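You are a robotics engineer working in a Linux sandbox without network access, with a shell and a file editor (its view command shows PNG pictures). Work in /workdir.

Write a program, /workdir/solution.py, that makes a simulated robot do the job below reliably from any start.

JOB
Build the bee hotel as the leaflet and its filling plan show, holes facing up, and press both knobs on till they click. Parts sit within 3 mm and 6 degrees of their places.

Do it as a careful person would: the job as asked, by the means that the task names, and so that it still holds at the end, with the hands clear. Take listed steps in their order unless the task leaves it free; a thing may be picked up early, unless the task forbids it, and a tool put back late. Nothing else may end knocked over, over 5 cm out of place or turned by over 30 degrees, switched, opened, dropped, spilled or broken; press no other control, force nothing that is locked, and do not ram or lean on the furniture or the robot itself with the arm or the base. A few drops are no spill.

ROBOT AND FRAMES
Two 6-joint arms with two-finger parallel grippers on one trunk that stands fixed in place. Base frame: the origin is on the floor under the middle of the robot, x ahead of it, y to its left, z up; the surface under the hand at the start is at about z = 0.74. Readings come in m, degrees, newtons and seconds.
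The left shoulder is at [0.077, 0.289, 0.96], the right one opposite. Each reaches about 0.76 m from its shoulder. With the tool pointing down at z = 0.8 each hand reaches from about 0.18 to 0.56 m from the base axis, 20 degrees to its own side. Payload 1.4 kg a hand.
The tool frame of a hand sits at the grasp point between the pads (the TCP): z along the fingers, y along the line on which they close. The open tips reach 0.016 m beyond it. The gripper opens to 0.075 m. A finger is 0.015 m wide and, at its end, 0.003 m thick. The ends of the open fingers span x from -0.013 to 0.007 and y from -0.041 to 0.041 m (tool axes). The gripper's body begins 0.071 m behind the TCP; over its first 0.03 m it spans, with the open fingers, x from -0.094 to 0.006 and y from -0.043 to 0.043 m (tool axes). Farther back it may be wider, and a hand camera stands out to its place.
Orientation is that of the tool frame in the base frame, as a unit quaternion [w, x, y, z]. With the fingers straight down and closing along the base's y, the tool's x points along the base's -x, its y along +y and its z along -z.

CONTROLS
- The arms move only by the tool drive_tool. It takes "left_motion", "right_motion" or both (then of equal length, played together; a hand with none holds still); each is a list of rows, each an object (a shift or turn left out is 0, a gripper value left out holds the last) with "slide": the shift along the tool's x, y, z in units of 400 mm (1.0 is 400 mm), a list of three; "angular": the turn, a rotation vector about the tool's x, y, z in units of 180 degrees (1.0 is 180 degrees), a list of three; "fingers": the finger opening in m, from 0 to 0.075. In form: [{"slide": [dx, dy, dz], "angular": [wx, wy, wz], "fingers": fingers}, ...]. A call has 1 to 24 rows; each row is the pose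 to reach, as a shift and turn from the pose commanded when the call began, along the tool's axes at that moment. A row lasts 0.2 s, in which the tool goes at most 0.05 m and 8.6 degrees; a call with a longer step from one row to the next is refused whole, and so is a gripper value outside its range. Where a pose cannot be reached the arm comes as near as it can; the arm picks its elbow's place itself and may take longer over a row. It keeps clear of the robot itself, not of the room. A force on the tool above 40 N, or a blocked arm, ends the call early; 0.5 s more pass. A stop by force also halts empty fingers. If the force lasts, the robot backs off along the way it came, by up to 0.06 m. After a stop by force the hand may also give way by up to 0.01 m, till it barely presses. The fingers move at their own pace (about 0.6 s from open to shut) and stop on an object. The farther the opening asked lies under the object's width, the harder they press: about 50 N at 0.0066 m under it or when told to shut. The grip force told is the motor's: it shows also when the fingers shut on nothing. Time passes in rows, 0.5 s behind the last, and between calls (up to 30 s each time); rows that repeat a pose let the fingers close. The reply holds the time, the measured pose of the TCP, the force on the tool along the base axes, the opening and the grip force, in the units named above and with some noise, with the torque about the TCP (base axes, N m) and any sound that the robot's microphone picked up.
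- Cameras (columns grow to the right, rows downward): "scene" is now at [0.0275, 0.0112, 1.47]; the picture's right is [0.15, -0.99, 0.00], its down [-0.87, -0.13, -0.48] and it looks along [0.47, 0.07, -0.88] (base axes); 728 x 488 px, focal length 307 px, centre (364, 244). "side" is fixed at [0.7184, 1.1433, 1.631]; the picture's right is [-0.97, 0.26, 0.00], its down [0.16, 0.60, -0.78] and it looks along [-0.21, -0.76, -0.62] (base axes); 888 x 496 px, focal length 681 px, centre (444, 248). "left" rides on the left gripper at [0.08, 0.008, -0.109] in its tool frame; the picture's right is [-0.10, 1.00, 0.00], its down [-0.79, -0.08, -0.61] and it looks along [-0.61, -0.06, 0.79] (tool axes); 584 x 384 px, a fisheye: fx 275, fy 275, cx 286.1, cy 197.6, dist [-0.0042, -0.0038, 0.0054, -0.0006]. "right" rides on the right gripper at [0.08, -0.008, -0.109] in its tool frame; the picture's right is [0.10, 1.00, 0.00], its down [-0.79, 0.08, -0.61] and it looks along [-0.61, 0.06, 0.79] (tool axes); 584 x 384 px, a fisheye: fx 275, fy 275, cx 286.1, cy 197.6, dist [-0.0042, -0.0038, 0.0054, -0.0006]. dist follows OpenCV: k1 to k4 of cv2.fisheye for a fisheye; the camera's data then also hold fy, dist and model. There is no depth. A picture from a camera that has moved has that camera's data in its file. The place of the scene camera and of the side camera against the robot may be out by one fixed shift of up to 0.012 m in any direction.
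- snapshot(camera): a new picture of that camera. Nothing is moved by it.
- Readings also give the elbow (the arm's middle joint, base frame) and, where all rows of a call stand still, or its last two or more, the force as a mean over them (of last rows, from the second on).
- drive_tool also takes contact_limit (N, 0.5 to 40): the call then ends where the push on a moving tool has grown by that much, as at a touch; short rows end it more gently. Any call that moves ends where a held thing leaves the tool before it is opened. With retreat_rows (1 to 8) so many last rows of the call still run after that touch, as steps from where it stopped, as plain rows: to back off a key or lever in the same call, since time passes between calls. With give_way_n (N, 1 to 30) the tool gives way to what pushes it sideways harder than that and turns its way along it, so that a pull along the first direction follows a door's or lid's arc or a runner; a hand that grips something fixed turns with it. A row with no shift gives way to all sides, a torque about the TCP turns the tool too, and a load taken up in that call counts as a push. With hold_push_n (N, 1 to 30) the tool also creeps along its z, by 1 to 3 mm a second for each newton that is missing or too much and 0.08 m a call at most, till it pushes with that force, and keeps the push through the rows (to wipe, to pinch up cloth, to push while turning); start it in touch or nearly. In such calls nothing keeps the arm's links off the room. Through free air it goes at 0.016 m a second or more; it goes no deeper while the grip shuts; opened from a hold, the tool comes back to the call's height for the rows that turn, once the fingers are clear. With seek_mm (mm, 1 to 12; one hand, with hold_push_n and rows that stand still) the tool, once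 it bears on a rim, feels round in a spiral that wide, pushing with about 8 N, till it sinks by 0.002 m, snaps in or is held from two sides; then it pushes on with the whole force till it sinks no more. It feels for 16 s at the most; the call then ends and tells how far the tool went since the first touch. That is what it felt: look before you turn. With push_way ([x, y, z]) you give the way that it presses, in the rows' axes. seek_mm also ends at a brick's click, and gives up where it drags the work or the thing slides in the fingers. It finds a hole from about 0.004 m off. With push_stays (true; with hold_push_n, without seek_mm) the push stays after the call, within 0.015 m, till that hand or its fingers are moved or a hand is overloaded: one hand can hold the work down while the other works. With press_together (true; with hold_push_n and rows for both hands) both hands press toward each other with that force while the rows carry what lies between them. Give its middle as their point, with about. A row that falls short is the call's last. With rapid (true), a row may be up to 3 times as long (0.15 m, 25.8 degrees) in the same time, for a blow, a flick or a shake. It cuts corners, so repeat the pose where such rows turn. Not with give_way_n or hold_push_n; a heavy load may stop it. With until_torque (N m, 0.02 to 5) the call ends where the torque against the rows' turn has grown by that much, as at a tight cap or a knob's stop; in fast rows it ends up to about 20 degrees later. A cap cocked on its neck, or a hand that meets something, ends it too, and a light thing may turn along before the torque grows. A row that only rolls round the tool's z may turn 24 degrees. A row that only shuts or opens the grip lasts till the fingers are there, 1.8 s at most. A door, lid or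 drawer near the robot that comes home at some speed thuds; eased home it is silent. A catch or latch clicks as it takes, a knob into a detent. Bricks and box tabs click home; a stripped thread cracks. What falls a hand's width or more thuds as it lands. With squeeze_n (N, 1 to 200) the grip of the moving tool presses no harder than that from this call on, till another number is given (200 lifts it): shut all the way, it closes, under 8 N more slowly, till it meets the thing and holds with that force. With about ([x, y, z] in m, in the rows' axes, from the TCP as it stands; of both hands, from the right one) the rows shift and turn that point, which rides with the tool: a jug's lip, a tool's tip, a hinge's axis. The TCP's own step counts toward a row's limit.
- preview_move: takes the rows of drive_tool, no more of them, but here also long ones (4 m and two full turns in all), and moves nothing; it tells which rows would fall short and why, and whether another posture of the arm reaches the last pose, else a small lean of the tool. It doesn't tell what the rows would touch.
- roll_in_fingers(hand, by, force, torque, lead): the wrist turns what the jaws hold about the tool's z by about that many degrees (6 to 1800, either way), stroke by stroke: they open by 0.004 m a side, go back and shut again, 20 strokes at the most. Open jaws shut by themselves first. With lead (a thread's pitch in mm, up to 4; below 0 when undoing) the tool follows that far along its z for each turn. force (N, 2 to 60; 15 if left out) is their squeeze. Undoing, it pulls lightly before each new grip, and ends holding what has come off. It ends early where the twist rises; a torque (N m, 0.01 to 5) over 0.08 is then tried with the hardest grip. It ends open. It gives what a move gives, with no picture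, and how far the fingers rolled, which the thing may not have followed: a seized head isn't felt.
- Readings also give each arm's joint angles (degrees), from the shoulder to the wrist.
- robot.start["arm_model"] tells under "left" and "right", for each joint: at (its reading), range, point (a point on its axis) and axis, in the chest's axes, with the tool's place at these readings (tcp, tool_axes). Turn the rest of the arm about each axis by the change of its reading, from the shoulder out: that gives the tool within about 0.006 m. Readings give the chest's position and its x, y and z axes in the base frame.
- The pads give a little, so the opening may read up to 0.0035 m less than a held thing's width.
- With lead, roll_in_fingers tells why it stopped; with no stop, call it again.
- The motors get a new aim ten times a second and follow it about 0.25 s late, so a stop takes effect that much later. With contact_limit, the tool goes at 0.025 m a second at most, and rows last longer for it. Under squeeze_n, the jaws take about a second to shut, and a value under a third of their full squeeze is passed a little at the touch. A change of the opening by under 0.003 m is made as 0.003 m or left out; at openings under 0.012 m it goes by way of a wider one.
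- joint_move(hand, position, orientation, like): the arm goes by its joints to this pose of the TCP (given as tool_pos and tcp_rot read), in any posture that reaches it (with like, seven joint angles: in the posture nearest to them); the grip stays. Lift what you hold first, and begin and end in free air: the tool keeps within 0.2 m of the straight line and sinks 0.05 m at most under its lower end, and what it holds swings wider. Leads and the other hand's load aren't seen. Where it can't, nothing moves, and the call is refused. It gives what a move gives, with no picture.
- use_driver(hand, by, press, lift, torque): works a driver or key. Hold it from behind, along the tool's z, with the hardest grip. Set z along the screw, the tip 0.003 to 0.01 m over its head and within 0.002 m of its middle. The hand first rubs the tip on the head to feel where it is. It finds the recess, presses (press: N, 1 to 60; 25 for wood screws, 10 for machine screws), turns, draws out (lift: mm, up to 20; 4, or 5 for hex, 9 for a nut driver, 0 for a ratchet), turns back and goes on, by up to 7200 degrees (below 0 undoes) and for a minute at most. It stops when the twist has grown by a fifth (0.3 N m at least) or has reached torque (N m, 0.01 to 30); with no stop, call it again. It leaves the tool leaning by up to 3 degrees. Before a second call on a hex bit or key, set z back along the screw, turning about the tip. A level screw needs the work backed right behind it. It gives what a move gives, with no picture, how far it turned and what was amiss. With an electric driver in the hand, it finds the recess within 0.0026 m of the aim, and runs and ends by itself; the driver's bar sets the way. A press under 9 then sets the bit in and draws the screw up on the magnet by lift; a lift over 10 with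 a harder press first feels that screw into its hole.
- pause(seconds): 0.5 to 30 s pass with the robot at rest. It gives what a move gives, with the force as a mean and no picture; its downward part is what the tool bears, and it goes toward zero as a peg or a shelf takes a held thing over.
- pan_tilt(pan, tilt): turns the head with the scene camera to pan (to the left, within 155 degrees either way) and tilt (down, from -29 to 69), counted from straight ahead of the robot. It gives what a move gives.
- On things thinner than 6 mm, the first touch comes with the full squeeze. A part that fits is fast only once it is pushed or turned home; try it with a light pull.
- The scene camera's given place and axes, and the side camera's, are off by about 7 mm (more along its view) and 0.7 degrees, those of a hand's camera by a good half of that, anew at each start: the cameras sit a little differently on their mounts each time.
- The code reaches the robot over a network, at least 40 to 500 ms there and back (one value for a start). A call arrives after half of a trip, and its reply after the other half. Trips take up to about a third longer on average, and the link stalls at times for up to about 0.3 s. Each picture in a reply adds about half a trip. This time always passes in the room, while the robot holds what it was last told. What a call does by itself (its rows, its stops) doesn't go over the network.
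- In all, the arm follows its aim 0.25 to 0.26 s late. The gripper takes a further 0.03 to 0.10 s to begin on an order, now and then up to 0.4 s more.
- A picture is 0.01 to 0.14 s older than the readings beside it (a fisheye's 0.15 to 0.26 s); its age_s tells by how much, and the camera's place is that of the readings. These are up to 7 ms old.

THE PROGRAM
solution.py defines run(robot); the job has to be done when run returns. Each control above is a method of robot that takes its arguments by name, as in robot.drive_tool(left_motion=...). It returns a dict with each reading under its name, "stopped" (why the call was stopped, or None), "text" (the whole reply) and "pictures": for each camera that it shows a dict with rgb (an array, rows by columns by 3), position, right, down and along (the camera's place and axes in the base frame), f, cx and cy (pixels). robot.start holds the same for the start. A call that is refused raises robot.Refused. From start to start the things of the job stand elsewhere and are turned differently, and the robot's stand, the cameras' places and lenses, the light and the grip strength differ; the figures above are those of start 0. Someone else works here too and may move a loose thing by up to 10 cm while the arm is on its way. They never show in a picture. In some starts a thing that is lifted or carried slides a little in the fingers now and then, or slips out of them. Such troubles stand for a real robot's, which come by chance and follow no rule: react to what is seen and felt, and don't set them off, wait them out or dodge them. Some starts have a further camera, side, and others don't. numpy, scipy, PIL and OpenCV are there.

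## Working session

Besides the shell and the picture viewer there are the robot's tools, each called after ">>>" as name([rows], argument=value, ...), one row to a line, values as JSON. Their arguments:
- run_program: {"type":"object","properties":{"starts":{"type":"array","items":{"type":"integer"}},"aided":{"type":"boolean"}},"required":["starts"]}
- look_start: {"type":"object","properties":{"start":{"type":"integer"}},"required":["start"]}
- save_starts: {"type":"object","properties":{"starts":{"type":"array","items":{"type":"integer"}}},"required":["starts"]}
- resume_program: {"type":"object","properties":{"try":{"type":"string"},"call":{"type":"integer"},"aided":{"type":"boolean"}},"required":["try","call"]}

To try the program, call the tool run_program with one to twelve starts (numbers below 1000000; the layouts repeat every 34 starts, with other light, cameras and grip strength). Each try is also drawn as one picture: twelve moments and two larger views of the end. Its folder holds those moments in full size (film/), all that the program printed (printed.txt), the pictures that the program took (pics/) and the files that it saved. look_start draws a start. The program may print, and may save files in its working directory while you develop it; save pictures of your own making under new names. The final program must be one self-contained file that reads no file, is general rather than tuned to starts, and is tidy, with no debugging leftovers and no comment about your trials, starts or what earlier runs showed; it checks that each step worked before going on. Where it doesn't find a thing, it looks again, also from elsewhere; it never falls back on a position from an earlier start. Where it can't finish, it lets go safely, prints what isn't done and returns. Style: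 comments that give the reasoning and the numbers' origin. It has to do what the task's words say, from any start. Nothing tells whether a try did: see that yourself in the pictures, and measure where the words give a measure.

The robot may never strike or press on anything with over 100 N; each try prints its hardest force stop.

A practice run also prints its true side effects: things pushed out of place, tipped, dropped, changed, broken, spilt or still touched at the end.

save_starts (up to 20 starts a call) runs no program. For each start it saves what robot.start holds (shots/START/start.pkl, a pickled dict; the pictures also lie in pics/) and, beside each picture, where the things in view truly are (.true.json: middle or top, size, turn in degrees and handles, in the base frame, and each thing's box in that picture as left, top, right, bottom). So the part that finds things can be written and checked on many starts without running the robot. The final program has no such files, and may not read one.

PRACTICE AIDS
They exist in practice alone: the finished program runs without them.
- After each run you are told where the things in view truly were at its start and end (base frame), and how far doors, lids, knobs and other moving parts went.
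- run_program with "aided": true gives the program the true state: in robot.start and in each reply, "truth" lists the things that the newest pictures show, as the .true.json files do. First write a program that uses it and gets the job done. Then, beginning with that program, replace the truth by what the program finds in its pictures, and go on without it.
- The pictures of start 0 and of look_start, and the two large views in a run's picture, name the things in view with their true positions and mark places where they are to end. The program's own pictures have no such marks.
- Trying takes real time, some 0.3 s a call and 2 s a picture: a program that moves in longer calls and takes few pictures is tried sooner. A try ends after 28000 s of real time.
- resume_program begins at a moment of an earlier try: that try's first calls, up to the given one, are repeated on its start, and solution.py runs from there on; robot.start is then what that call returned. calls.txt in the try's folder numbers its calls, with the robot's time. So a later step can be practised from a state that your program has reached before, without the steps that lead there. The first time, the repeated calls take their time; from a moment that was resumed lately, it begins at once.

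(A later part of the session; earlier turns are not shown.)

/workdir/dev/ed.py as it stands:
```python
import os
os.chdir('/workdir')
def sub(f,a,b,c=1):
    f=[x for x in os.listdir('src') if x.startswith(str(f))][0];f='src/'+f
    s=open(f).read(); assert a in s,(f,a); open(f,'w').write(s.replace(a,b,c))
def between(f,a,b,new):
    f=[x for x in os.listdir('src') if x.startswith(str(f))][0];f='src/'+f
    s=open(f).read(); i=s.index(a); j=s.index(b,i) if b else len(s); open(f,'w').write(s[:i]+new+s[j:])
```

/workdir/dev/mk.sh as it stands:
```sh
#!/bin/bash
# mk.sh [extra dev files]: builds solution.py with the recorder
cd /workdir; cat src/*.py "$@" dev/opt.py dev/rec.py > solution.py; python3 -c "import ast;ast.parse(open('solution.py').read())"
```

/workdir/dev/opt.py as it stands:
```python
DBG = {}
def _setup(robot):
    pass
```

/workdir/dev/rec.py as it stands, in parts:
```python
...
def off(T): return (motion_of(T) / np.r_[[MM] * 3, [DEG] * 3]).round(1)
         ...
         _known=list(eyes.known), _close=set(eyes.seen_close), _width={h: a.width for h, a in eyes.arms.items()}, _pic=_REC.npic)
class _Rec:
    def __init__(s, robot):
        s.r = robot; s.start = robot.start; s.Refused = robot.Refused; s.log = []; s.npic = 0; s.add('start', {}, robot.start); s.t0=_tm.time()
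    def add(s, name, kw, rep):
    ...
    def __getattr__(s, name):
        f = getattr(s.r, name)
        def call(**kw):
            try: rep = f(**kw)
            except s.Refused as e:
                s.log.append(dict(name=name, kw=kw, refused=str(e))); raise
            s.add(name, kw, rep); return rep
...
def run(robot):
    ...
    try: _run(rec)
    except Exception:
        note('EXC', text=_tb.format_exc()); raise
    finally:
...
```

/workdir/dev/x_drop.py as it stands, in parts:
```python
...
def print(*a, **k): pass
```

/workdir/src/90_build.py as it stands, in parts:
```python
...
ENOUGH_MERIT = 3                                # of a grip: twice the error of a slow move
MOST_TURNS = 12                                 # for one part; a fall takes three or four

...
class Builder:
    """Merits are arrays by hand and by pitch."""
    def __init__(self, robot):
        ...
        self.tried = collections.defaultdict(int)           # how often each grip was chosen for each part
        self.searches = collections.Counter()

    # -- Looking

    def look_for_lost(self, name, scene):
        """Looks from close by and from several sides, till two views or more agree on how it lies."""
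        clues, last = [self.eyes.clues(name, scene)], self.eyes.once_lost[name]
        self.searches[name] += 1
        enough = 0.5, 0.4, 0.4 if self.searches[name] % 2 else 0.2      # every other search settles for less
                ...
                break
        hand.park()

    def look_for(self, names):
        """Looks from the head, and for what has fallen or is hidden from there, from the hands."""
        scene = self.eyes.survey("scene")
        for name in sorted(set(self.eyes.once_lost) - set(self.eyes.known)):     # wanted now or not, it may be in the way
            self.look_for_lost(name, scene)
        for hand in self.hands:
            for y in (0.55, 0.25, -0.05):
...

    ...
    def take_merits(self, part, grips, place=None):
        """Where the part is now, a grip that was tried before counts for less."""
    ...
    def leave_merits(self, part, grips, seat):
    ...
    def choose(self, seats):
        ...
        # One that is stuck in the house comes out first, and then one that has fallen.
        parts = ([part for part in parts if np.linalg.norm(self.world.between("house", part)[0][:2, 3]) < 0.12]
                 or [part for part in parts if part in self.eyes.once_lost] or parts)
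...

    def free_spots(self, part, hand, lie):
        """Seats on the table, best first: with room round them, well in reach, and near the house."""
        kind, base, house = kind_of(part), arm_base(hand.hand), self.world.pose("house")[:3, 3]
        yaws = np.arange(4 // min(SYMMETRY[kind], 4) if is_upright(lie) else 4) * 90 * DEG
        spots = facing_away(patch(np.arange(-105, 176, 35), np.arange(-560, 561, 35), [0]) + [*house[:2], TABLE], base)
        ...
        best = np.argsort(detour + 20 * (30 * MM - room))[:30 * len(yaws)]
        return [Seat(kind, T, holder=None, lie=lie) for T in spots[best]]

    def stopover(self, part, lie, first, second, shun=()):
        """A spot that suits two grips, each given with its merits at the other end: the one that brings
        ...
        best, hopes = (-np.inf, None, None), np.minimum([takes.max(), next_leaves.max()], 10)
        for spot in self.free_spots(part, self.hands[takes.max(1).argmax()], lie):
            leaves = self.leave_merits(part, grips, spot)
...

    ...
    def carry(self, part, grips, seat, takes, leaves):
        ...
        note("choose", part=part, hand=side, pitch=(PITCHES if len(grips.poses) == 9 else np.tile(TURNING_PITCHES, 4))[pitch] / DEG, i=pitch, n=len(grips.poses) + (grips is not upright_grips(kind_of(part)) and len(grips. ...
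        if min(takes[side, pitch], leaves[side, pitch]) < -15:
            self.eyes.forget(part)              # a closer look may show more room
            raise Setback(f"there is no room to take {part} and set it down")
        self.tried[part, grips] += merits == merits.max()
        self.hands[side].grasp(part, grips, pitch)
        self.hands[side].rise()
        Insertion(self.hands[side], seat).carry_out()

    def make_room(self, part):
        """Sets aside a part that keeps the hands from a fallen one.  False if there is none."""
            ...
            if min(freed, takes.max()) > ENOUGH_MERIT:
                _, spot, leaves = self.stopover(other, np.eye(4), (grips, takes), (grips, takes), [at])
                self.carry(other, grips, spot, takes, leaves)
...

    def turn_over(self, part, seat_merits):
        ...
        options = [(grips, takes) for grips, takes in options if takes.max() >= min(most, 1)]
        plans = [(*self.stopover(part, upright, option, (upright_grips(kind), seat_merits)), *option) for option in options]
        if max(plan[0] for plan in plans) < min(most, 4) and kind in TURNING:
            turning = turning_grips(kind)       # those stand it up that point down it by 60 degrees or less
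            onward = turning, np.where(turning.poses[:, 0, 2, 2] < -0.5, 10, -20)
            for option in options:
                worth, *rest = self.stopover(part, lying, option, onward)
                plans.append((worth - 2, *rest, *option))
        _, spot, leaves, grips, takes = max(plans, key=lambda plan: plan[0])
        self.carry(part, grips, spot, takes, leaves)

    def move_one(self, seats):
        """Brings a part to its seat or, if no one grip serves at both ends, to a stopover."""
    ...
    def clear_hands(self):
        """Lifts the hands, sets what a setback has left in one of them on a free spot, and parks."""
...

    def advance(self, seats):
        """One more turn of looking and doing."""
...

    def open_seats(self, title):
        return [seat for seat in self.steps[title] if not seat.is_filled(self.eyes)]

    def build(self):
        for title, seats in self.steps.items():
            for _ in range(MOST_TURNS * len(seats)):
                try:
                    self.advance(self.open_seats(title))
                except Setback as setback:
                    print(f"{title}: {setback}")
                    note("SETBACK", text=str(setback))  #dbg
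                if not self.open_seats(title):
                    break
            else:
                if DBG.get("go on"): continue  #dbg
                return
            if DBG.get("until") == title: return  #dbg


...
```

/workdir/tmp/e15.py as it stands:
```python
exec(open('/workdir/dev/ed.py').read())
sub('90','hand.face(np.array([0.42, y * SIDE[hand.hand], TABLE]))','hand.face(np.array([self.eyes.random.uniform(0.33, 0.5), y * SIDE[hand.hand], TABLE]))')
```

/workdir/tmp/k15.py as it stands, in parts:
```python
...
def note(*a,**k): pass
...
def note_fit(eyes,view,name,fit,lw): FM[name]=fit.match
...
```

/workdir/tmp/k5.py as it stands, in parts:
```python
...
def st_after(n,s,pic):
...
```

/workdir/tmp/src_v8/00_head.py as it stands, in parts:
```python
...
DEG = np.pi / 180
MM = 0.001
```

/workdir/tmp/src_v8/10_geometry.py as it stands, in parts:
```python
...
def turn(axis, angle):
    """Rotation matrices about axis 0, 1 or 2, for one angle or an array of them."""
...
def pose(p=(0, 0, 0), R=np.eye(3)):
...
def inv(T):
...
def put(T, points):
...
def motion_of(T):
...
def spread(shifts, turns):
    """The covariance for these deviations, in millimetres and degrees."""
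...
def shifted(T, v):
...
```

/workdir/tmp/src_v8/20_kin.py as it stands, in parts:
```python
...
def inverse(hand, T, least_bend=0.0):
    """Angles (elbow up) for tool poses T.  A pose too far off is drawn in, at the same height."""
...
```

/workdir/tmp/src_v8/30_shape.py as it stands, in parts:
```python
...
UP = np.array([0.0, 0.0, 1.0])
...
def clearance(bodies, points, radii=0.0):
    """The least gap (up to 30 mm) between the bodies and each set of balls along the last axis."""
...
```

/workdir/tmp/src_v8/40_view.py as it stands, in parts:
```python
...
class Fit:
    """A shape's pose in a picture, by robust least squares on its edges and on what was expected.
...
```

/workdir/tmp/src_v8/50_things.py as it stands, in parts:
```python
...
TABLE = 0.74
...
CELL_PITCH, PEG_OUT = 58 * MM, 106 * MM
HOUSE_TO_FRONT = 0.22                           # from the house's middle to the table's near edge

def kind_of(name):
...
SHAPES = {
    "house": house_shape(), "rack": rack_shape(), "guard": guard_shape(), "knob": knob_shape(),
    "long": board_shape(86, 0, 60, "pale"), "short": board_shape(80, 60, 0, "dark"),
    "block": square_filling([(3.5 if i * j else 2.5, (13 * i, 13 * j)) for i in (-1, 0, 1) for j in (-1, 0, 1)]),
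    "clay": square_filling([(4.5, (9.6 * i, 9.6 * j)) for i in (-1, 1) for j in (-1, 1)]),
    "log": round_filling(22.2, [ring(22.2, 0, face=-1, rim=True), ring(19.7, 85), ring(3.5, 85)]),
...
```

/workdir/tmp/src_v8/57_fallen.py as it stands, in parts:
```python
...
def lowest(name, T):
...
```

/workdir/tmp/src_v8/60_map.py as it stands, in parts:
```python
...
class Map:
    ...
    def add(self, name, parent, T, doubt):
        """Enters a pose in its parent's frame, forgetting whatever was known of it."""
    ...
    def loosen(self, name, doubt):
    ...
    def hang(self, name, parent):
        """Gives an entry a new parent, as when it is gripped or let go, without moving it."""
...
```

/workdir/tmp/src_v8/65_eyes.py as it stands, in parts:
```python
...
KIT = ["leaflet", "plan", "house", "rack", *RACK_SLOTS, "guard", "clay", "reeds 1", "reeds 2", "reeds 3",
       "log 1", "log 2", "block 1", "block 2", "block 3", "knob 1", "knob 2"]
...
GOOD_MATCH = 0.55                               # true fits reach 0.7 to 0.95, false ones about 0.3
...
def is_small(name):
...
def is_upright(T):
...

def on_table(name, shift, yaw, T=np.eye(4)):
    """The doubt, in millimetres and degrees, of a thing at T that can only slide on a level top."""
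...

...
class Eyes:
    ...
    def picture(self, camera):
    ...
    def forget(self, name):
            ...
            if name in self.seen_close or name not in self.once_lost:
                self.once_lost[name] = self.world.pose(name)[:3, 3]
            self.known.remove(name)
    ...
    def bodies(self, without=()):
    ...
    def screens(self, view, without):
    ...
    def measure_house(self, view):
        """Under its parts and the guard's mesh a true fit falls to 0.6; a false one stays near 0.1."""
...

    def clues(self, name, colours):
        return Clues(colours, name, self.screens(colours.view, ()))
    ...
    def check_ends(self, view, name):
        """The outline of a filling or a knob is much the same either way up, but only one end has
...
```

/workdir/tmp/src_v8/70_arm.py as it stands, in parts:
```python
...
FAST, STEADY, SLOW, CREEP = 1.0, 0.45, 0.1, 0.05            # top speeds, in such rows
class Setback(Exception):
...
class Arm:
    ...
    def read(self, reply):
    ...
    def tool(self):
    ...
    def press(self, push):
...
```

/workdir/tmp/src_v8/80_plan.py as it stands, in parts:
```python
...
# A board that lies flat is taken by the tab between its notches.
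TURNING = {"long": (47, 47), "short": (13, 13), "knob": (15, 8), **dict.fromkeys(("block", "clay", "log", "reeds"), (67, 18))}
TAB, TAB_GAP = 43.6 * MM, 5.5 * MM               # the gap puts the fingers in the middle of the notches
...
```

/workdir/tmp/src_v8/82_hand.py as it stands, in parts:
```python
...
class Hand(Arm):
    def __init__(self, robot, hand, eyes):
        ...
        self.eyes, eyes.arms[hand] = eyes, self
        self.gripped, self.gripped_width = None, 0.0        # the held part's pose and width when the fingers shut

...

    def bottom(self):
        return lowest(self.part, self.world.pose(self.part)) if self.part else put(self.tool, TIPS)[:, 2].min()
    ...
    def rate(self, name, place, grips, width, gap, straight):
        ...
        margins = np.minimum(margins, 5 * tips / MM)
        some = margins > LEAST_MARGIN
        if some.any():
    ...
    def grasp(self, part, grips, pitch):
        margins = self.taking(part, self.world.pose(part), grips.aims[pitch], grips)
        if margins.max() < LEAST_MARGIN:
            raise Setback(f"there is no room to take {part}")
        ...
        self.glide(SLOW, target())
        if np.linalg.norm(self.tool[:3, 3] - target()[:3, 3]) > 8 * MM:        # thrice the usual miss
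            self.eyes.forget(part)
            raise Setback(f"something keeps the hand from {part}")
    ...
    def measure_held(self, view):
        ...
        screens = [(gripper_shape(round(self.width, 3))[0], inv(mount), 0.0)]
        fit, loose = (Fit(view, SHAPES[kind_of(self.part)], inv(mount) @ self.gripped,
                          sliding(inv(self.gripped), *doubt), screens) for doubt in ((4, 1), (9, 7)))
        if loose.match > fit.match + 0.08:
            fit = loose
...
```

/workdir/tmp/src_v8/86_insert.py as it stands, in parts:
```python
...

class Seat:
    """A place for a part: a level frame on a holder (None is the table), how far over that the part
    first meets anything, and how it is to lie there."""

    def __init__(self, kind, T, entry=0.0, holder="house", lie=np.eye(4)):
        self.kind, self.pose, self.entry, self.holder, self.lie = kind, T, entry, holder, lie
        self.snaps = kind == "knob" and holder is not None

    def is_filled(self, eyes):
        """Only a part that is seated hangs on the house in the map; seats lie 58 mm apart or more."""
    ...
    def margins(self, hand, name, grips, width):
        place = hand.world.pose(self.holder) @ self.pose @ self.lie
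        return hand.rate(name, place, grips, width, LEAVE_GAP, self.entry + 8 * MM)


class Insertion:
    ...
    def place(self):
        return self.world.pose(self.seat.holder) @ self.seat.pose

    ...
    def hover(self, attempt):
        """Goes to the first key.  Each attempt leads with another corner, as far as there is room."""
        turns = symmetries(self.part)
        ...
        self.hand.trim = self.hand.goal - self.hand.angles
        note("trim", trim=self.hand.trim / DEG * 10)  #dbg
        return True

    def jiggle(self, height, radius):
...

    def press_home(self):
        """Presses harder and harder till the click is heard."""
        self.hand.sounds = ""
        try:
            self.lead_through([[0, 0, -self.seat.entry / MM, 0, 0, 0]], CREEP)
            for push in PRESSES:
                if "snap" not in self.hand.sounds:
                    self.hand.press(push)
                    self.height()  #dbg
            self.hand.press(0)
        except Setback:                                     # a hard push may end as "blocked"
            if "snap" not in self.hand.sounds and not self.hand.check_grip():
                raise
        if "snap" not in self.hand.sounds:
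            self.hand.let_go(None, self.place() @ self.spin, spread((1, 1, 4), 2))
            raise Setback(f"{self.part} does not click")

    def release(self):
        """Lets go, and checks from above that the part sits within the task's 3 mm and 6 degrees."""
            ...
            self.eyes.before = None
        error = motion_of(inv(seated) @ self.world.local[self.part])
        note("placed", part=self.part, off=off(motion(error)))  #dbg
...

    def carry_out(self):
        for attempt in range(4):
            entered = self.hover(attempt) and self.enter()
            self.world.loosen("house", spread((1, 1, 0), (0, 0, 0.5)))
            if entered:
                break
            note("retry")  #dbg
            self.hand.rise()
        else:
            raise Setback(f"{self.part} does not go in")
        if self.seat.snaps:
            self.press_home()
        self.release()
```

```bash
cd /workdir; cat > tmp/e1.py <<'E'
exec(open('/workdir/dev/ed.py').read())
# --- lost parts in the house
sub(65,'''def on_table(name, shift''','''def is_near(A, B):
    """Within the task's 3 mm and 6 degrees, as far as a picture can tell."""
    error = motion_of(inv(A) @ B)
    return np.linalg.norm(error[:3]) < 3.5 * MM and np.linalg.norm(error[3:]) < 6 * DEG


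def on_table(name, shift''')
sub(65,'self.once_lost[name] = self.world.pose(name)[:3, 3]','self.once_lost[name] = self.world.pose(name)')
sub(65,'''    def clues(self, name, colours):''','''    def find_in_house(self, view, name, seats):
        """Little shows of a part in the house, so it is only tried in the seats and where it was last.
        Unless it sits truly in a seat, it counts as loose."""
        house = self.world.between(view.camera, "house")[0]
        for T in (*seats, inv(self.world.pose("house")) @ self.once_lost[name]):
            fit = Fit(view, SHAPES[kind_of(name)], house @ T, spread(1.5, 1.5), self.screens(view, ()))
            note_fit(self, view, name, fit, 0)  #dbg
            if fit.match > GOOD_MATCH:
                self.world.add(name, "house", inv(house) @ fit.pose, spread(1, 1))
                self.known.append(name)
                if self.check_ends(view, name) and not any(is_near(seat, self.world.local[name]) for seat in seats):
                    self.world.hang(name, None)
                note("in house", part=name, parent=self.world.parent[name], off=off(inv(house @ T) @ fit.pose))  #dbg
                return True
        return False

    def clues(self, name, colours):''')
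between(90,'    def look_for_lost(','        self.searches[name] += 1','''    def look_in_house(self, name, seats):
        """True if a part that was lost over the house is found in it."""
        house = self.world.pose("house")[:3, 3]
        if np.linalg.norm((self.eyes.once_lost[name][:3, 3] - house)[:2]) > HOUSE_RADIUS:
            return False
        hand = self.hands[int(house[1] < 0)]
        hand.face(house, self.eyes.random.uniform(-40, 40) * DEG)
        view = self.eyes.picture(hand.hand)
        hand.park()
        seats = [seat.pose for seat in seats if seat.kind == kind_of(name) and not seat.snaps]
        return self.eyes.measure_house(view) and self.eyes.find_in_house(view, name, seats)

    def look_for_lost(self, name, scene):
        """Looks from close by and from several sides, till two views or more agree on how it lies."""
        clues, last = [self.eyes.clues(name, scene)], self.eyes.once_lost[name][:3, 3]
''')
sub(90,'''        hand.park()
        seats = [seat.pose for seat in seats if seat.kind == kind_of(name) and not seat.snaps]
        return self.eyes.measure_house(view) and self.eyes.find_in_house(view, name, seats)
''','''        seats = [seat.pose for seat in seats if seat.kind == kind_of(name) and not seat.snaps]
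        found = self.eyes.measure_house(view) and self.eyes.find_in_house(view, name, seats)
        hand.park()
        return found
''')
sub(90,'def look_for(self, names):','def look_for(self, names, seats=()):')
sub(90,'''            self.look_for_lost(name, scene)
''','''            if not self.look_in_house(name, seats):
                self.look_for_lost(name, scene)
''')
sub(90,'[:2, 3]) < 0.12]','[:2, 3]) < HOUSE_RADIUS]')
sub(50,'HOUSE_TO_FRONT = ','HOUSE_RADIUS = 0.12                             # takes in its cells and its pegs\nHOUSE_TO_FRONT = ')
between(90,'    def advance(','    def build(','''    def open_seats(self, title):
        return [seat for seat in self.steps[title] if not seat.is_filled(self.eyes)]

    def advance(self, title):
        """One more turn of looking and doing."""
        self.clear_hands()
        if self.uncalibrated:
            self.robot.pan_tilt(pan=0, tilt=60)             # this takes in the whole table
            self.look_for(KIT)
            while self.uncalibrated:
                self.uncalibrated[0].calibrate()
                self.uncalibrated.pop(0).park()
        seats = self.open_seats(title)
        self.look_for([name for name in KIT if kind_of(name) in (seat.kind for seat in seats)], seats)
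        if self.open_seats(title):
            self.move_one(self.open_seats(title))

''')
sub(90,'range(MOST_TURNS * len(seats))','range(SPARE_TURNS + 4 * len(seats))')
sub(90,'self.advance(self.open_seats(title))','self.advance(title)')
sub(90,'MOST_TURNS = 12                                 # for one part; a fall takes three or four','SPARE_TURNS = 14                                # for a step, beyond four a part; a fall takes three or four')
# --- release
between(86,'        error = motion_of(inv(seated)','    def carry_out','''        note("placed", part=self.part, off=off(inv(seated) @ self.world.local[self.part]))  #dbg
        # A click is surer than a picture, and a pull on a knob that is fast would lift the house.
        if seat.holder and not seat.snaps and (not is_near(seated, self.world.local[self.part]) or DBG.get("doubt", set()) & {self.part}):
            DBG.get("doubt", set()).discard(self.part)  #dbg
            self.eyes.forget(self.part)                     # it is looked at again, and taken out if need be
            raise Setback(f"{self.part} does not seem to be seated")

''')
sub(86,''' and (not is_near(seated, self.world.local[self.part]) or DBG.get("doubt", set()) & {self.part}):
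            DBG.get("doubt", set()).discard(self.part)  #dbg
''',''' and not is_near(seated, self.world.local[self.part]):
''')
# --- knobs
between(86,'    def press_home','    def release','''    def press_home(self):
        """Presses harder and harder; true if the click is heard."""
        try:
            self.lead_through([[0, 0, -self.seat.entry / MM, 0, 0, 0]], CREEP)
            for push in PRESSES:
                if "snap" not in self.hand.sounds:
                    self.hand.press(push)
                    self.height()  #dbg
            self.hand.press(0)
        except Setback:                                     # a hard push may end as "blocked"
            if "snap" not in self.hand.sounds and not self.hand.check_grip():
                raise
        return "snap" in self.hand.sounds

''')
between(86,'    def carry_out',None,'''    def carry_out(self):
        self.hand.sounds = ""
        for attempt in range(4):
            home = self.hover(attempt) and self.enter() and (not self.seat.snaps or self.press_home())
            self.world.loosen("house", spread((1, 1, 0), (0, 0, 0.5)))
            if home:
                return self.release()
            note("retry")  #dbg
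            self.hand.rise()
        raise Setback(f"{self.part} does not go in")


''')
sub(86,'''        return hand.rate(name, place, grips, width, LEAVE_GAP, self.entry + 8 * MM)
''','''        margins = hand.rate(name, place, grips, width, LEAVE_GAP, self.entry + 8 * MM)
        if self.snaps:                          # a nearly straight elbow sticks and slips by more than a knob forgives
            return np.minimum(margins, np.maximum(inverse(hand.hand, place @ grips)[..., 2] / DEG + 46, 0))
        return margins
''')
sub(86,'''        note("trim", trim=self.hand.trim / DEG * 10)  #dbg
        return True
''','''        note("trim", trim=self.hand.trim / DEG * 10, miss=self.hand.miss(self.tools(self.key)) / MM)  #dbg
        return self.hand.miss(self.tools(self.key)) < MOST_MISS or not self.seat.holder
''')
sub(86,'"""Goes to the first key.  Each attempt leads with another corner, as far as there is room."""','"""True once at the first key.  Each attempt leads with another corner, as far as there is room."""')
sub(82,'''        if np.linalg.norm(self.tool[:3, 3] - target()[:3, 3]) > 8 * MM:        # thrice the usual miss
''','''        if self.miss(target()) > MOST_MISS:
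''')
sub(82,'''    def bottom(self):''','''    def miss(self, tool):
        return np.linalg.norm(self.tool[:3, 3] - tool[:3, 3])

    def bottom(self):''')
sub(82,'PARK = ','MOST_MISS = 8 * MM                                          # thrice the usual error of a slow move\nPARK = ')
sub(82,'''        fit, loose = (Fit(view, SHAPES[kind_of(self.part)], inv(mount) @ self.gripped,
                          sliding(inv(self.gripped), *doubt), screens) for doubt in ((4, 1), (9, 7)))
''','''        swivel = 1 if kind_of(self.part) == "knob" else 7   # a knob is too light for it, and its dome hardly shows it
        fit, loose = (Fit(view, SHAPES[kind_of(self.part)], inv(mount) @ self.gripped,
                          sliding(inv(self.gripped), *doubt), screens) for doubt in ((4, 1), (9, swivel)))
''')
# --- margins give way when nothing else helps
sub(82,'margins > LEAST_MARGIN','margins > self.least_margin',9)
sub(82,'if margins.max() < LEAST_MARGIN:','if margins.max() < self.least_margin:')
sub(82,'''        self.gripped, self.gripped_width = None, 0.0 ''','''        self.least_margin = LEAST_MARGIN
        self.gripped, self.gripped_width = None, 0.0 ''')
sub(90,'''        if min(takes[side, pitch], leaves[side, pitch]) < -15:
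            self.eyes.forget(part)              # a closer look may show more room
''','''        if min(takes[side, pitch], leaves[side, pitch]) < -20:
            self.eyes.forget(part)              # a closer look may show more room
            for hand in self.hands:             # else the hand may brush things: 10 mm press with 2 to 4 N
                hand.least_margin = max(hand.least_margin - 2, -10)
''')
sub(90,'''        self.hands[side].grasp(part, grips, pitch)
        self.hands[side].rise()
''','''        self.hands[side].grasp(part, grips, pitch)
        for hand in self.hands:
            hand.least_margin = LEAST_MARGIN
        self.hands[side].rise()
''')
sub(80,'"long": (47, 47)','"long": (47, 53)')
# --- standing up
sub(90,'''        plans = [(*self.stopover(part, upright, option, (upright_grips(kind), seat_merits)), *option) for option in options]
''','''        onward = upright_grips(kind), np.maximum(seat_merits, 7)       # once it stands, any grip can take it on
        plans = [(*self.stopover(part, upright, option, onward), *option) for option in options]
''')
sub(90,'''                plans.append((worth - 2, *rest, *option))
        _, spot, leaves, grips, takes = max(plans, key=lambda plan: plan[0])
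        self.carry(part, grips, spot, takes, leaves)
''','''                plans.append((worth - 2 - 3 * self.laid[part], *rest, *option))
        _, spot, leaves, grips, takes = max(plans, key=lambda plan: plan[0])
        self.carry(part, grips, spot, takes, leaves)
        self.laid[part] = 0 if is_upright(spot.lie) else self.laid[part] + 1
''')
sub(90,'''        self.searches = collections.Counter()
''','''        self.searches = collections.Counter()               # how often it was searched for
        self.laid = collections.Counter()                   # how often in a row it was laid down on its side
''')
E
python3 tmp/e1.py && diff -r tmp/src_v8 src | grep -c '^[<>]'; grep -n "least_margin\|LEAST_MARGIN" src/*.py | cut -c1-150; free -m | head -2
```

```text
141
src/82_hand.py:5:LEAST_MARGIN = -1.5                                         # the soft arm and the pads give that much
src/82_hand.py:22:        self.least_margin = LEAST_MARGIN
src/82_hand.py:91:        some = margins > self.least_margin
src/82_hand.py:100:        return np.where(margins > self.least_margin, margins, margins - 20)
src/82_hand.py:129:        if margins.max() < self.least_margin:
src/90_build.py:187:                hand.least_margin = max(hand.least_margin - 2, -10)
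src/90_build.py:192:            hand.least_margin = LEAST_MARGIN
               total        used        free      shared  buff/cache   available
Mem:            3984         355        3424          13         430        3628
```

```bash
cd /workdir; export OMP_NUM_THREADS=1; python3 - <<'E'
s=open('dev/rec.py').read()
s=s.replace("        def call(**kw):\n","        def call(**kw):\n            s.ncall += 1\n            if s.ncall > DBG.get('cap', 1150): raise _Cap()\n")
s=s.replace("s.npic = 0;","s.npic = s.ncall = 0;")
s=s.replace("class _Rec:","class _Cap(Exception): pass\nclass _Rec:")
s=s.replace("    except Exception:\n","    except _Cap:\n        print('CALL CAP')\n    except Exception:\n")
open('dev/rec.py','w').write(s)
E
cat > tmp/k10.py <<'E'
exec(open('/workdir/tmp/k5.py').read().split("if __name__=='__main__':\n  for s,pic,part in ((3")[0])
def carry(self,part,grips,seat,takes,leaves):
    m=joint_merit(takes,leaves);i=np.unravel_index(m.argmax(),m.shape)
    print('   ',part,'n',len(grips.poses),i[0],i[1],f'{takes[i]:.0f} {leaves[i]:.0f}',seat.holder or (seat.pose[:2,3].round(2),round(seat.lie[2,2])),end=' ')
    if min(takes[i],leaves[i])<-20:
        for h in self.hands: h.least_margin-=2
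        print('no room',end=' ');return
    hand=self.hands[i[0]];mg=hand.taking(part,self.world.pose(part),grips.aims[i[1]],grips);g=grips.poses[i[1],np.unravel_index(mg.argmax(),mg.shape)[1]]
    for h in self.hands: h.least_margin=LEAST_MARGIN
    if seat.holder: raise Done
    turns=symmetries(part);self.world.add(part,None,seat.pose@seat.lie@turns[seat.margins(hand,part,turns@g,grips.width).argmax()],spread(1,1))
Builder.carry=carry
for n,s,pic,part,step in eval(sys.argv[1]):
    b=st_after(n,s,pic);b.eyes.once_lost[part]=b.world.pose(part);print(s,part,b.world.pose(part)[:3,3].round(2))
    if part not in b.eyes.known: b.eyes.known.append(part)
    b.eyes.front=b.world.pose('house')[0,3]-HOUSE_TO_FRONT
    for _ in range(6):
        t=time.time()
        try: b.move_one(b.open_seats(step))
        except Done: print();break
        except Setback as e: print('SETBACK',e);break
        print(f'{time.time()-t:.0f}s')
E
python3 dev/show.py 25 130 500 540 | grep -E "^[0-9]+ p" | cut -c1-60;  python3 dev/show.py 25 136 275 290 | grep -E "^[0-9]+ p" | cut -c1-60
```

```text
504 p111r knob2:0.91
506 p112r knob2:0.88
511 p113l knob2:0.93
513 p114l knob2:0.91
518 p115l knob2:1.00
520 p116l knob2:1.00
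526 p117l knob2:1.00
526 placed knob 2 [0.5 -0.1 -0.1 0.1 0.3 -0.0]
534 p119l knob2:1.00
536 p120l knob2:0.91
277 p71r long1:0.94
277 placed long 1 [1.0 0.0 -0.2 0.0 0.3 0.0]
284 p73r long1:0.85
286 p74r long1:0.85
```

```bash
cd /workdir; export OMP_NUM_THREADS=1; timeout 550 python3 tmp/k10.py "[(25,130,113,'knob 2','knobs'),(25,130,119,'knob 2','knobs'),(25,136,73,'long 1','long dividers'),(25,136,16,'long 1','long dividers'),(25,136,19,'long 1','long dividers'),(23,8,33,'long 1','long dividers')]" 2>&1 | tail -40
```

```text
130 knob 2 [ 0.4  -0.08  0.86]
    knob 2 n 18 0 6 14 13 (array([0.45, 0.17]), 0) 37s
    knob 2 n 18 0 6 13 13 (array([0.48, 0.2 ]), 0) 34s
    knob 2 n 18 0 6 13 14 (array([0.48, 0.2 ]), 0) 37s
    knob 2 n 18 0 5 13 13 (array([0.45, 0.2 ]), 0) 26s
    knob 2 n 18 0 10 -0 1 (array([0.38, 0.17]), 1) 33s
    knob 2 n 9 1 4 10 14 house 
130 knob 2 [0.5  0.2  0.75]
    knob 2 n 18 0 6 14 13 (array([0.45, 0.17]), 0) 27s
    knob 2 n 18 0 6 13 14 (array([0.45, 0.17]), 0) 39s
    knob 2 n 18 0 6 14 14 (array([0.45, 0.17]), 0) 21s
    knob 2 n 18 0 6 14 14 (array([0.48, 0.2 ]), 0) 21s
    knob 2 n 18 0 8 6 -1 (array([0.38, 0.17]), 1) 27s
    knob 2 n 9 1 4 10 14 house 
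136 long 1 [ 0.39 -0.49  0.75]
    long 1 n 18 1 6 13 13 (array([ 0.41, -0.5 ]), 0) 1s
    long 1 n 18 1 7 12 11 (array([ 0.44, -0.43]), 1) 1s
    long 1 n 9 1 4 14 1 house 
136 long 1 [ 0.33 -0.18  0.77]
    long 1 n 18 1 1 -1 -0 (array([ 0.41, -0.47]), 0) 2s
    long 1 n 18 1 4 12 12 (array([ 0.41, -0.5 ]), 0) 1s
    long 1 n 18 1 7 13 11 (array([ 0.44, -0.43]), 1) 1s
    long 1 n 9 1 4 14 1 house 
136 long 1 [ 0.33 -0.18  0.78]
    long 1 n 18 1 1 -0 -0 (array([ 0.37, -0.47]), 0) 4s
    long 1 n 18 1 7 5 9 (array([ 0.44, -0.47]), 1) 2s
    long 1 n 9 1 4 14 1 house 
8 long 1 [ 0.26 -0.32  0.77]
    long 1 n 18 1 2 -22 -22 (array([ 0.44, -0.57]), 0) no room 4s
    long 1 n 18 1 10 -25 1 (array([ 0.41, -0.53]), 1) no room 3s
    long 1 n 18 1 11 -26 -4 (array([ 0.44, -0.46]), 1) no room 3s
    long 1 n 18 1 0 -1 -29 (array([ 0.51, -0.15]), 0) no room 4s
    long 1 n 18 1 12 -37 -31 (array([ 0.37, -0.53]), 1) no room 4s
    long 1 n 18 1 4 -35 12 (array([ 0.44, -0.57]), 0) no room 4s
```

```bash
cd /workdir; export OMP_NUM_THREADS=1; cat > tmp/k21.py <<'E'
exec(open('/workdir/tmp/k5.py').read().split("if __name__=='__main__':\n  for s,pic,part in ((3")[0])
np.set_printoptions(precision=0,suppress=True,linewidth=200)
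b=st_after(25,130,119);part='knob 2';b.eyes.front=b.world.pose('house')[0,3]-HOUSE_TO_FRONT
for g in rescue_grips('knob')[1:2]:
    print('down',g.poses[:,0,2,2]*100);print('take',b.take_merits(part,g)[0])
    for spot in b.free_spots(part,b.hands[0],np.eye(4))[:4]:
        print(spot.pose[:2,3]*1000,b.leave_merits(part,g,spot)[0])
    hand=b.hands[0];T=spot.pose;bodies=b.eyes.bodies([part])
    for i in (5,6,7,8,9,10,11,12):
        tools=T@g.poses[i];jr=hand.joint_room(np.array([tools,shifted(tools,UP*8*MM),backed_off(tools,25*MM)])).min(0);j=jr.argmax();t=tools[j]
        tips=clearance([*bodies,(SHAPES['knob'],T)],put(t,fingertips(g.width+5*MM)))/MM
        print(i,'joint',jr.max().round(),'tips',tips.round(1),'table',(put(t,fingertips(g.width+5*MM))[:,2].min()-TABLE)/MM,'hand',hand.free_room(t[None],g.width,bodies))
E
python3 tmp/k21.py; grep -h "choose knob" <(for s in 0 1 2 3 4 5 6 7 8 9 10 11; do python3 dev/show.py 23 $s; python3 dev/show.py 22 $s; done 2>/dev/null) | grep -v "to=house" | cut -c1-120 | head -30
```

```text
down [ 74.  64.  53.  37.  -0. -37. -53. -64. -74. -74. -64. -53. -37.  -0.  37.  53.  64.  74.]
take [-57. -52. -47. -41.  12.  13.  14.  13.   6. -70. -74. -80. -85. -73. -63. -60. -61. -67.]
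[450. 166.] [ -92.  -95.  -97.  -96.  -78.  -38.  -33.  -29.   -1.   12.    1.  -29.  -27.  -40.  -95.  -99. -100.  -96.]
[485. 236.] [-92. -95. -97. -96. -78. -44. -23. -31.  -1.  12.   1. -28. -42. -36. -91. -96. -95. -87.]
[485. 201.] [-92. -95. -97. -96. -78. -44. -26. -31.  -1.  12.   1. -28. -42. -35. -89. -94. -92. -86.]
[485. 271.] [-92. -95. -97. -96. -78. -43. -22. -31.  -1.  12.   1. -28. -23. -37. -92. -96. -96. -90.]
5 joint 16.0 tips 1.0 table 0.951602029655163 hand [-38.]
6 joint 25.0 tips 4.4 table 4.398069247669945 hand [-17.]
7 joint 33.0 tips 5.2 table 7.392562453858886 hand [-16.]
8 joint 32.0 tips 5.2 table 6.97343535798578 hand [-13.]
9 joint 45.0 tips 3.0 table 2.9586517198325613 hand [13.]
10 joint 40.0 tips 3.1 table 3.086555967869331 hand [1.]
11 joint 33.0 tips 3.4 table 3.4463418526498035 hand [-19.]
12 joint 24.0 tips 4.2 table 4.2110698227224574 hand [-43.]
612 choose knob 2 hand=0 pitch=48.0 i=7 n=9 take=5.3 leave=5.1 to=[410.0 35.0] lie=1.0
665 choose knob 1 hand=0 pitch=-15.0 i=0 n=9 take=7.9 leave=11.8 to=[375.0 35.0] lie=1.0
676 choose knob 1 hand=0 pitch=-15.0 i=0 n=9 take=4.1 leave=11.8 to=[375.0 35.0] lie=1.0
693 choose knob 1 hand=0 pitch=-15.0 i=0 n=9 take=7.8 leave=11.8 to=[375.0 35.0] lie=1.0
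704 choose knob 1 hand=0 pitch=-5.0 i=1 n=9 take=5.4 leave=13.4 to=[375.0 35.0] lie=1.0
648 choose knob 1 hand=0 pitch=48.0 i=8 n=18 take=5.6 leave=8.9 to=[445.0 140.0] lie=1.0
533 choose knob 1 hand=0 pitch=5.0 i=2 n=9 take=13.4 leave=13.7 to=[305.0 -35.0] lie=1.0
1346 choose knob 2 hand=0 pitch=15.0 i=3 n=9 take=14.0 leave=14.0 to=[305.0 -35.0] lie=1.0
1685 choose knob 2 hand=1 pitch=0.0 i=4 n=18 take=12.0 leave=12.0 to=[515.0 -245.0] lie=0.0
1707 choose knob 2 hand=1 pitch=48.0 i=8 n=18 take=5.6 leave=8.9 to=[480.0 -245.0] lie=1.0
762 choose knob 2 hand=0 pitch=40.0 i=6 n=9 take=12.2 leave=12.2 to=[305.0 -35.0] lie=1.0
```

```bash
cd /workdir; export OMP_NUM_THREADS=1; cat > tmp/e2.py <<'E'
exec(open('/workdir/dev/ed.py').read())
between(86,'class Seat:','        self.snaps =','''class Seat:
    """A place for a part: a level frame on a holder (None is the table), how far over that the part
    first meets anything, and how it is to lie there.  It may be let go leaning, and then settles."""

    def __init__(self, kind, T, entry=0.0, holder="house", lie=np.eye(4), lean=0.0):
        self.kind, self.pose, self.entry, self.holder, self.lie = kind, T, entry, holder, lie
        leaning = pose(R=turn(0, lean))
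        self.leaning = shifted(leaning, (lowest(kind, lie) - lowest(kind, leaning @ lie)) * UP)
''')
sub(86,'place = hand.world.pose(self.holder) @ self.pose @ self.lie','place = hand.world.pose(self.holder) @ self.pose @ self.leaning @ self.lie')
sub(86,'return self.world.pose(self.seat.holder) @ self.seat.pose','return self.world.pose(self.seat.holder) @ self.seat.pose @ self.seat.leaning')
sub(90,'def free_spots(self, part, hand, lie):','def free_spots(self, part, hand, lie, lean=0.0):')
sub(90,'if is_upright(lie) else 4)','if is_upright(lie) and not lean else 4)')
sub(90,'holder=None, lie=lie)','holder=None, lie=lie, lean=lean)')
sub(90,'def stopover(self, part, lie, first, second, shun=()):','def stopover(self, part, lie, first, second, lean=0.0, shun=()):')
sub(90,'self.hands[takes.max(1).argmax()], lie):','self.hands[takes.max(1).argmax()], lie, lean):')
sub(90,'(grips, takes), (grips, takes), [at])','(grips, takes), (grips, takes), shun=[at])')
sub(90,'''        plans = [(*self.stopover(part, upright, option, onward), *option) for option in options]
''','''        lean = 20 * DEG * (kind == "knob")      # else the hand's tail meets the table; a knob only tips at 50 degrees
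        plans = [(*self.stopover(part, upright, option, onward, lean), *option) for option in options]
''')
sub(90,'''            for option in options:
                worth, *rest = self.stopover(part, lying, option, onward)
                plans.append((worth - 2 - 3 * self.laid[part], *rest, *option))
''','''            for option, lean in itertools.product(options, [0] if is_small(part) else [0, 25 * DEG, -25 * DEG]):
                worth, *rest = self.stopover(part, lying, option, onward, lean)
                plans.append((worth - 2 - 3 * self.laid[part] - 3 * bool(lean), *rest, *option))
''')
E
python3 tmp/e2.py; sed -i "s/round(seat.lie\[2,2\])),end/round(seat.lie[2,2]),round(seat.leaning[2,1],1)),end/" tmp/k10.py;  timeout 550 python3 tmp/k10.py "[(25,130,113,'knob 2','knobs'),(25,130,119,'knob 2','knobs'),(25,136,16,'long 1','long dividers'),(23,8,33,'long 1','long dividers')]" 2>&1 | tail -40
```

```text
130 knob 2 [ 0.4  -0.08  0.86]
    knob 2 n 18 0 7 14 14 (array([0.38, 0.17]), 1, np.float64(0.3)) 39s
    knob 2 n 9 1 4 10 14 house 
130 knob 2 [0.5  0.2  0.75]
    knob 2 n 18 0 7 13 14 (array([0.38, 0.17]), 1, np.float64(0.3)) 33s
    knob 2 n 9 1 4 10 14 house 
136 long 1 [ 0.33 -0.18  0.77]
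    long 1 n 18 1 1 -1 -0 (array([ 0.41, -0.47]), 0, np.float64(0.0)) 4s
    long 1 n 18 1 4 12 12 (array([ 0.41, -0.5 ]), 0, np.float64(0.0)) 1s
    long 1 n 18 1 7 13 11 (array([ 0.44, -0.43]), 1, np.float64(0.0)) 1s
    long 1 n 9 1 4 14 1 house 
8 long 1 [ 0.26 -0.32  0.77]
    long 1 n 18 1 0 -1 3 (array([ 0.44, -0.57]), 0, np.float64(0.4)) 4s
    long 1 n 18 1 7 7 14 (array([ 0.37, -0.57]), 1, np.float64(0.0)) 1s
    long 1 n 9 1 3 14 5 house 
```

```bash
cd /workdir; dev/mk.sh && rm -rf tmp/src_v9 && cp -r src tmp/src_v9 && python3 -m pyflakes solution.py 2>&1 | head; python3 - <<'E'
import ast,builtins
src=open('/workdir/solution.py').read();t=ast.parse(src)
defs=set(dir(builtins))
for n in ast.walk(t):
    if isinstance(n,(ast.FunctionDef,ast.ClassDef)): defs.add(n.name)
    if isinstance(n,ast.arg): defs.add(n.arg)
    if isinstance(n,ast.Name) and not isinstance(n.ctx,ast.Load): defs.add(n.id)
    if isinstance(n,ast.alias): defs.add((n.asname or n.name).split('.')[0])
    if isinstance(n,ast.ExceptHandler) and n.name: defs.add(n.name)
print({n.id for n in ast.walk(t) if isinstance(n,ast.Name) and n.id not in defs})
E
```

```text
python3.13: No module named pyflakes
set()
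```

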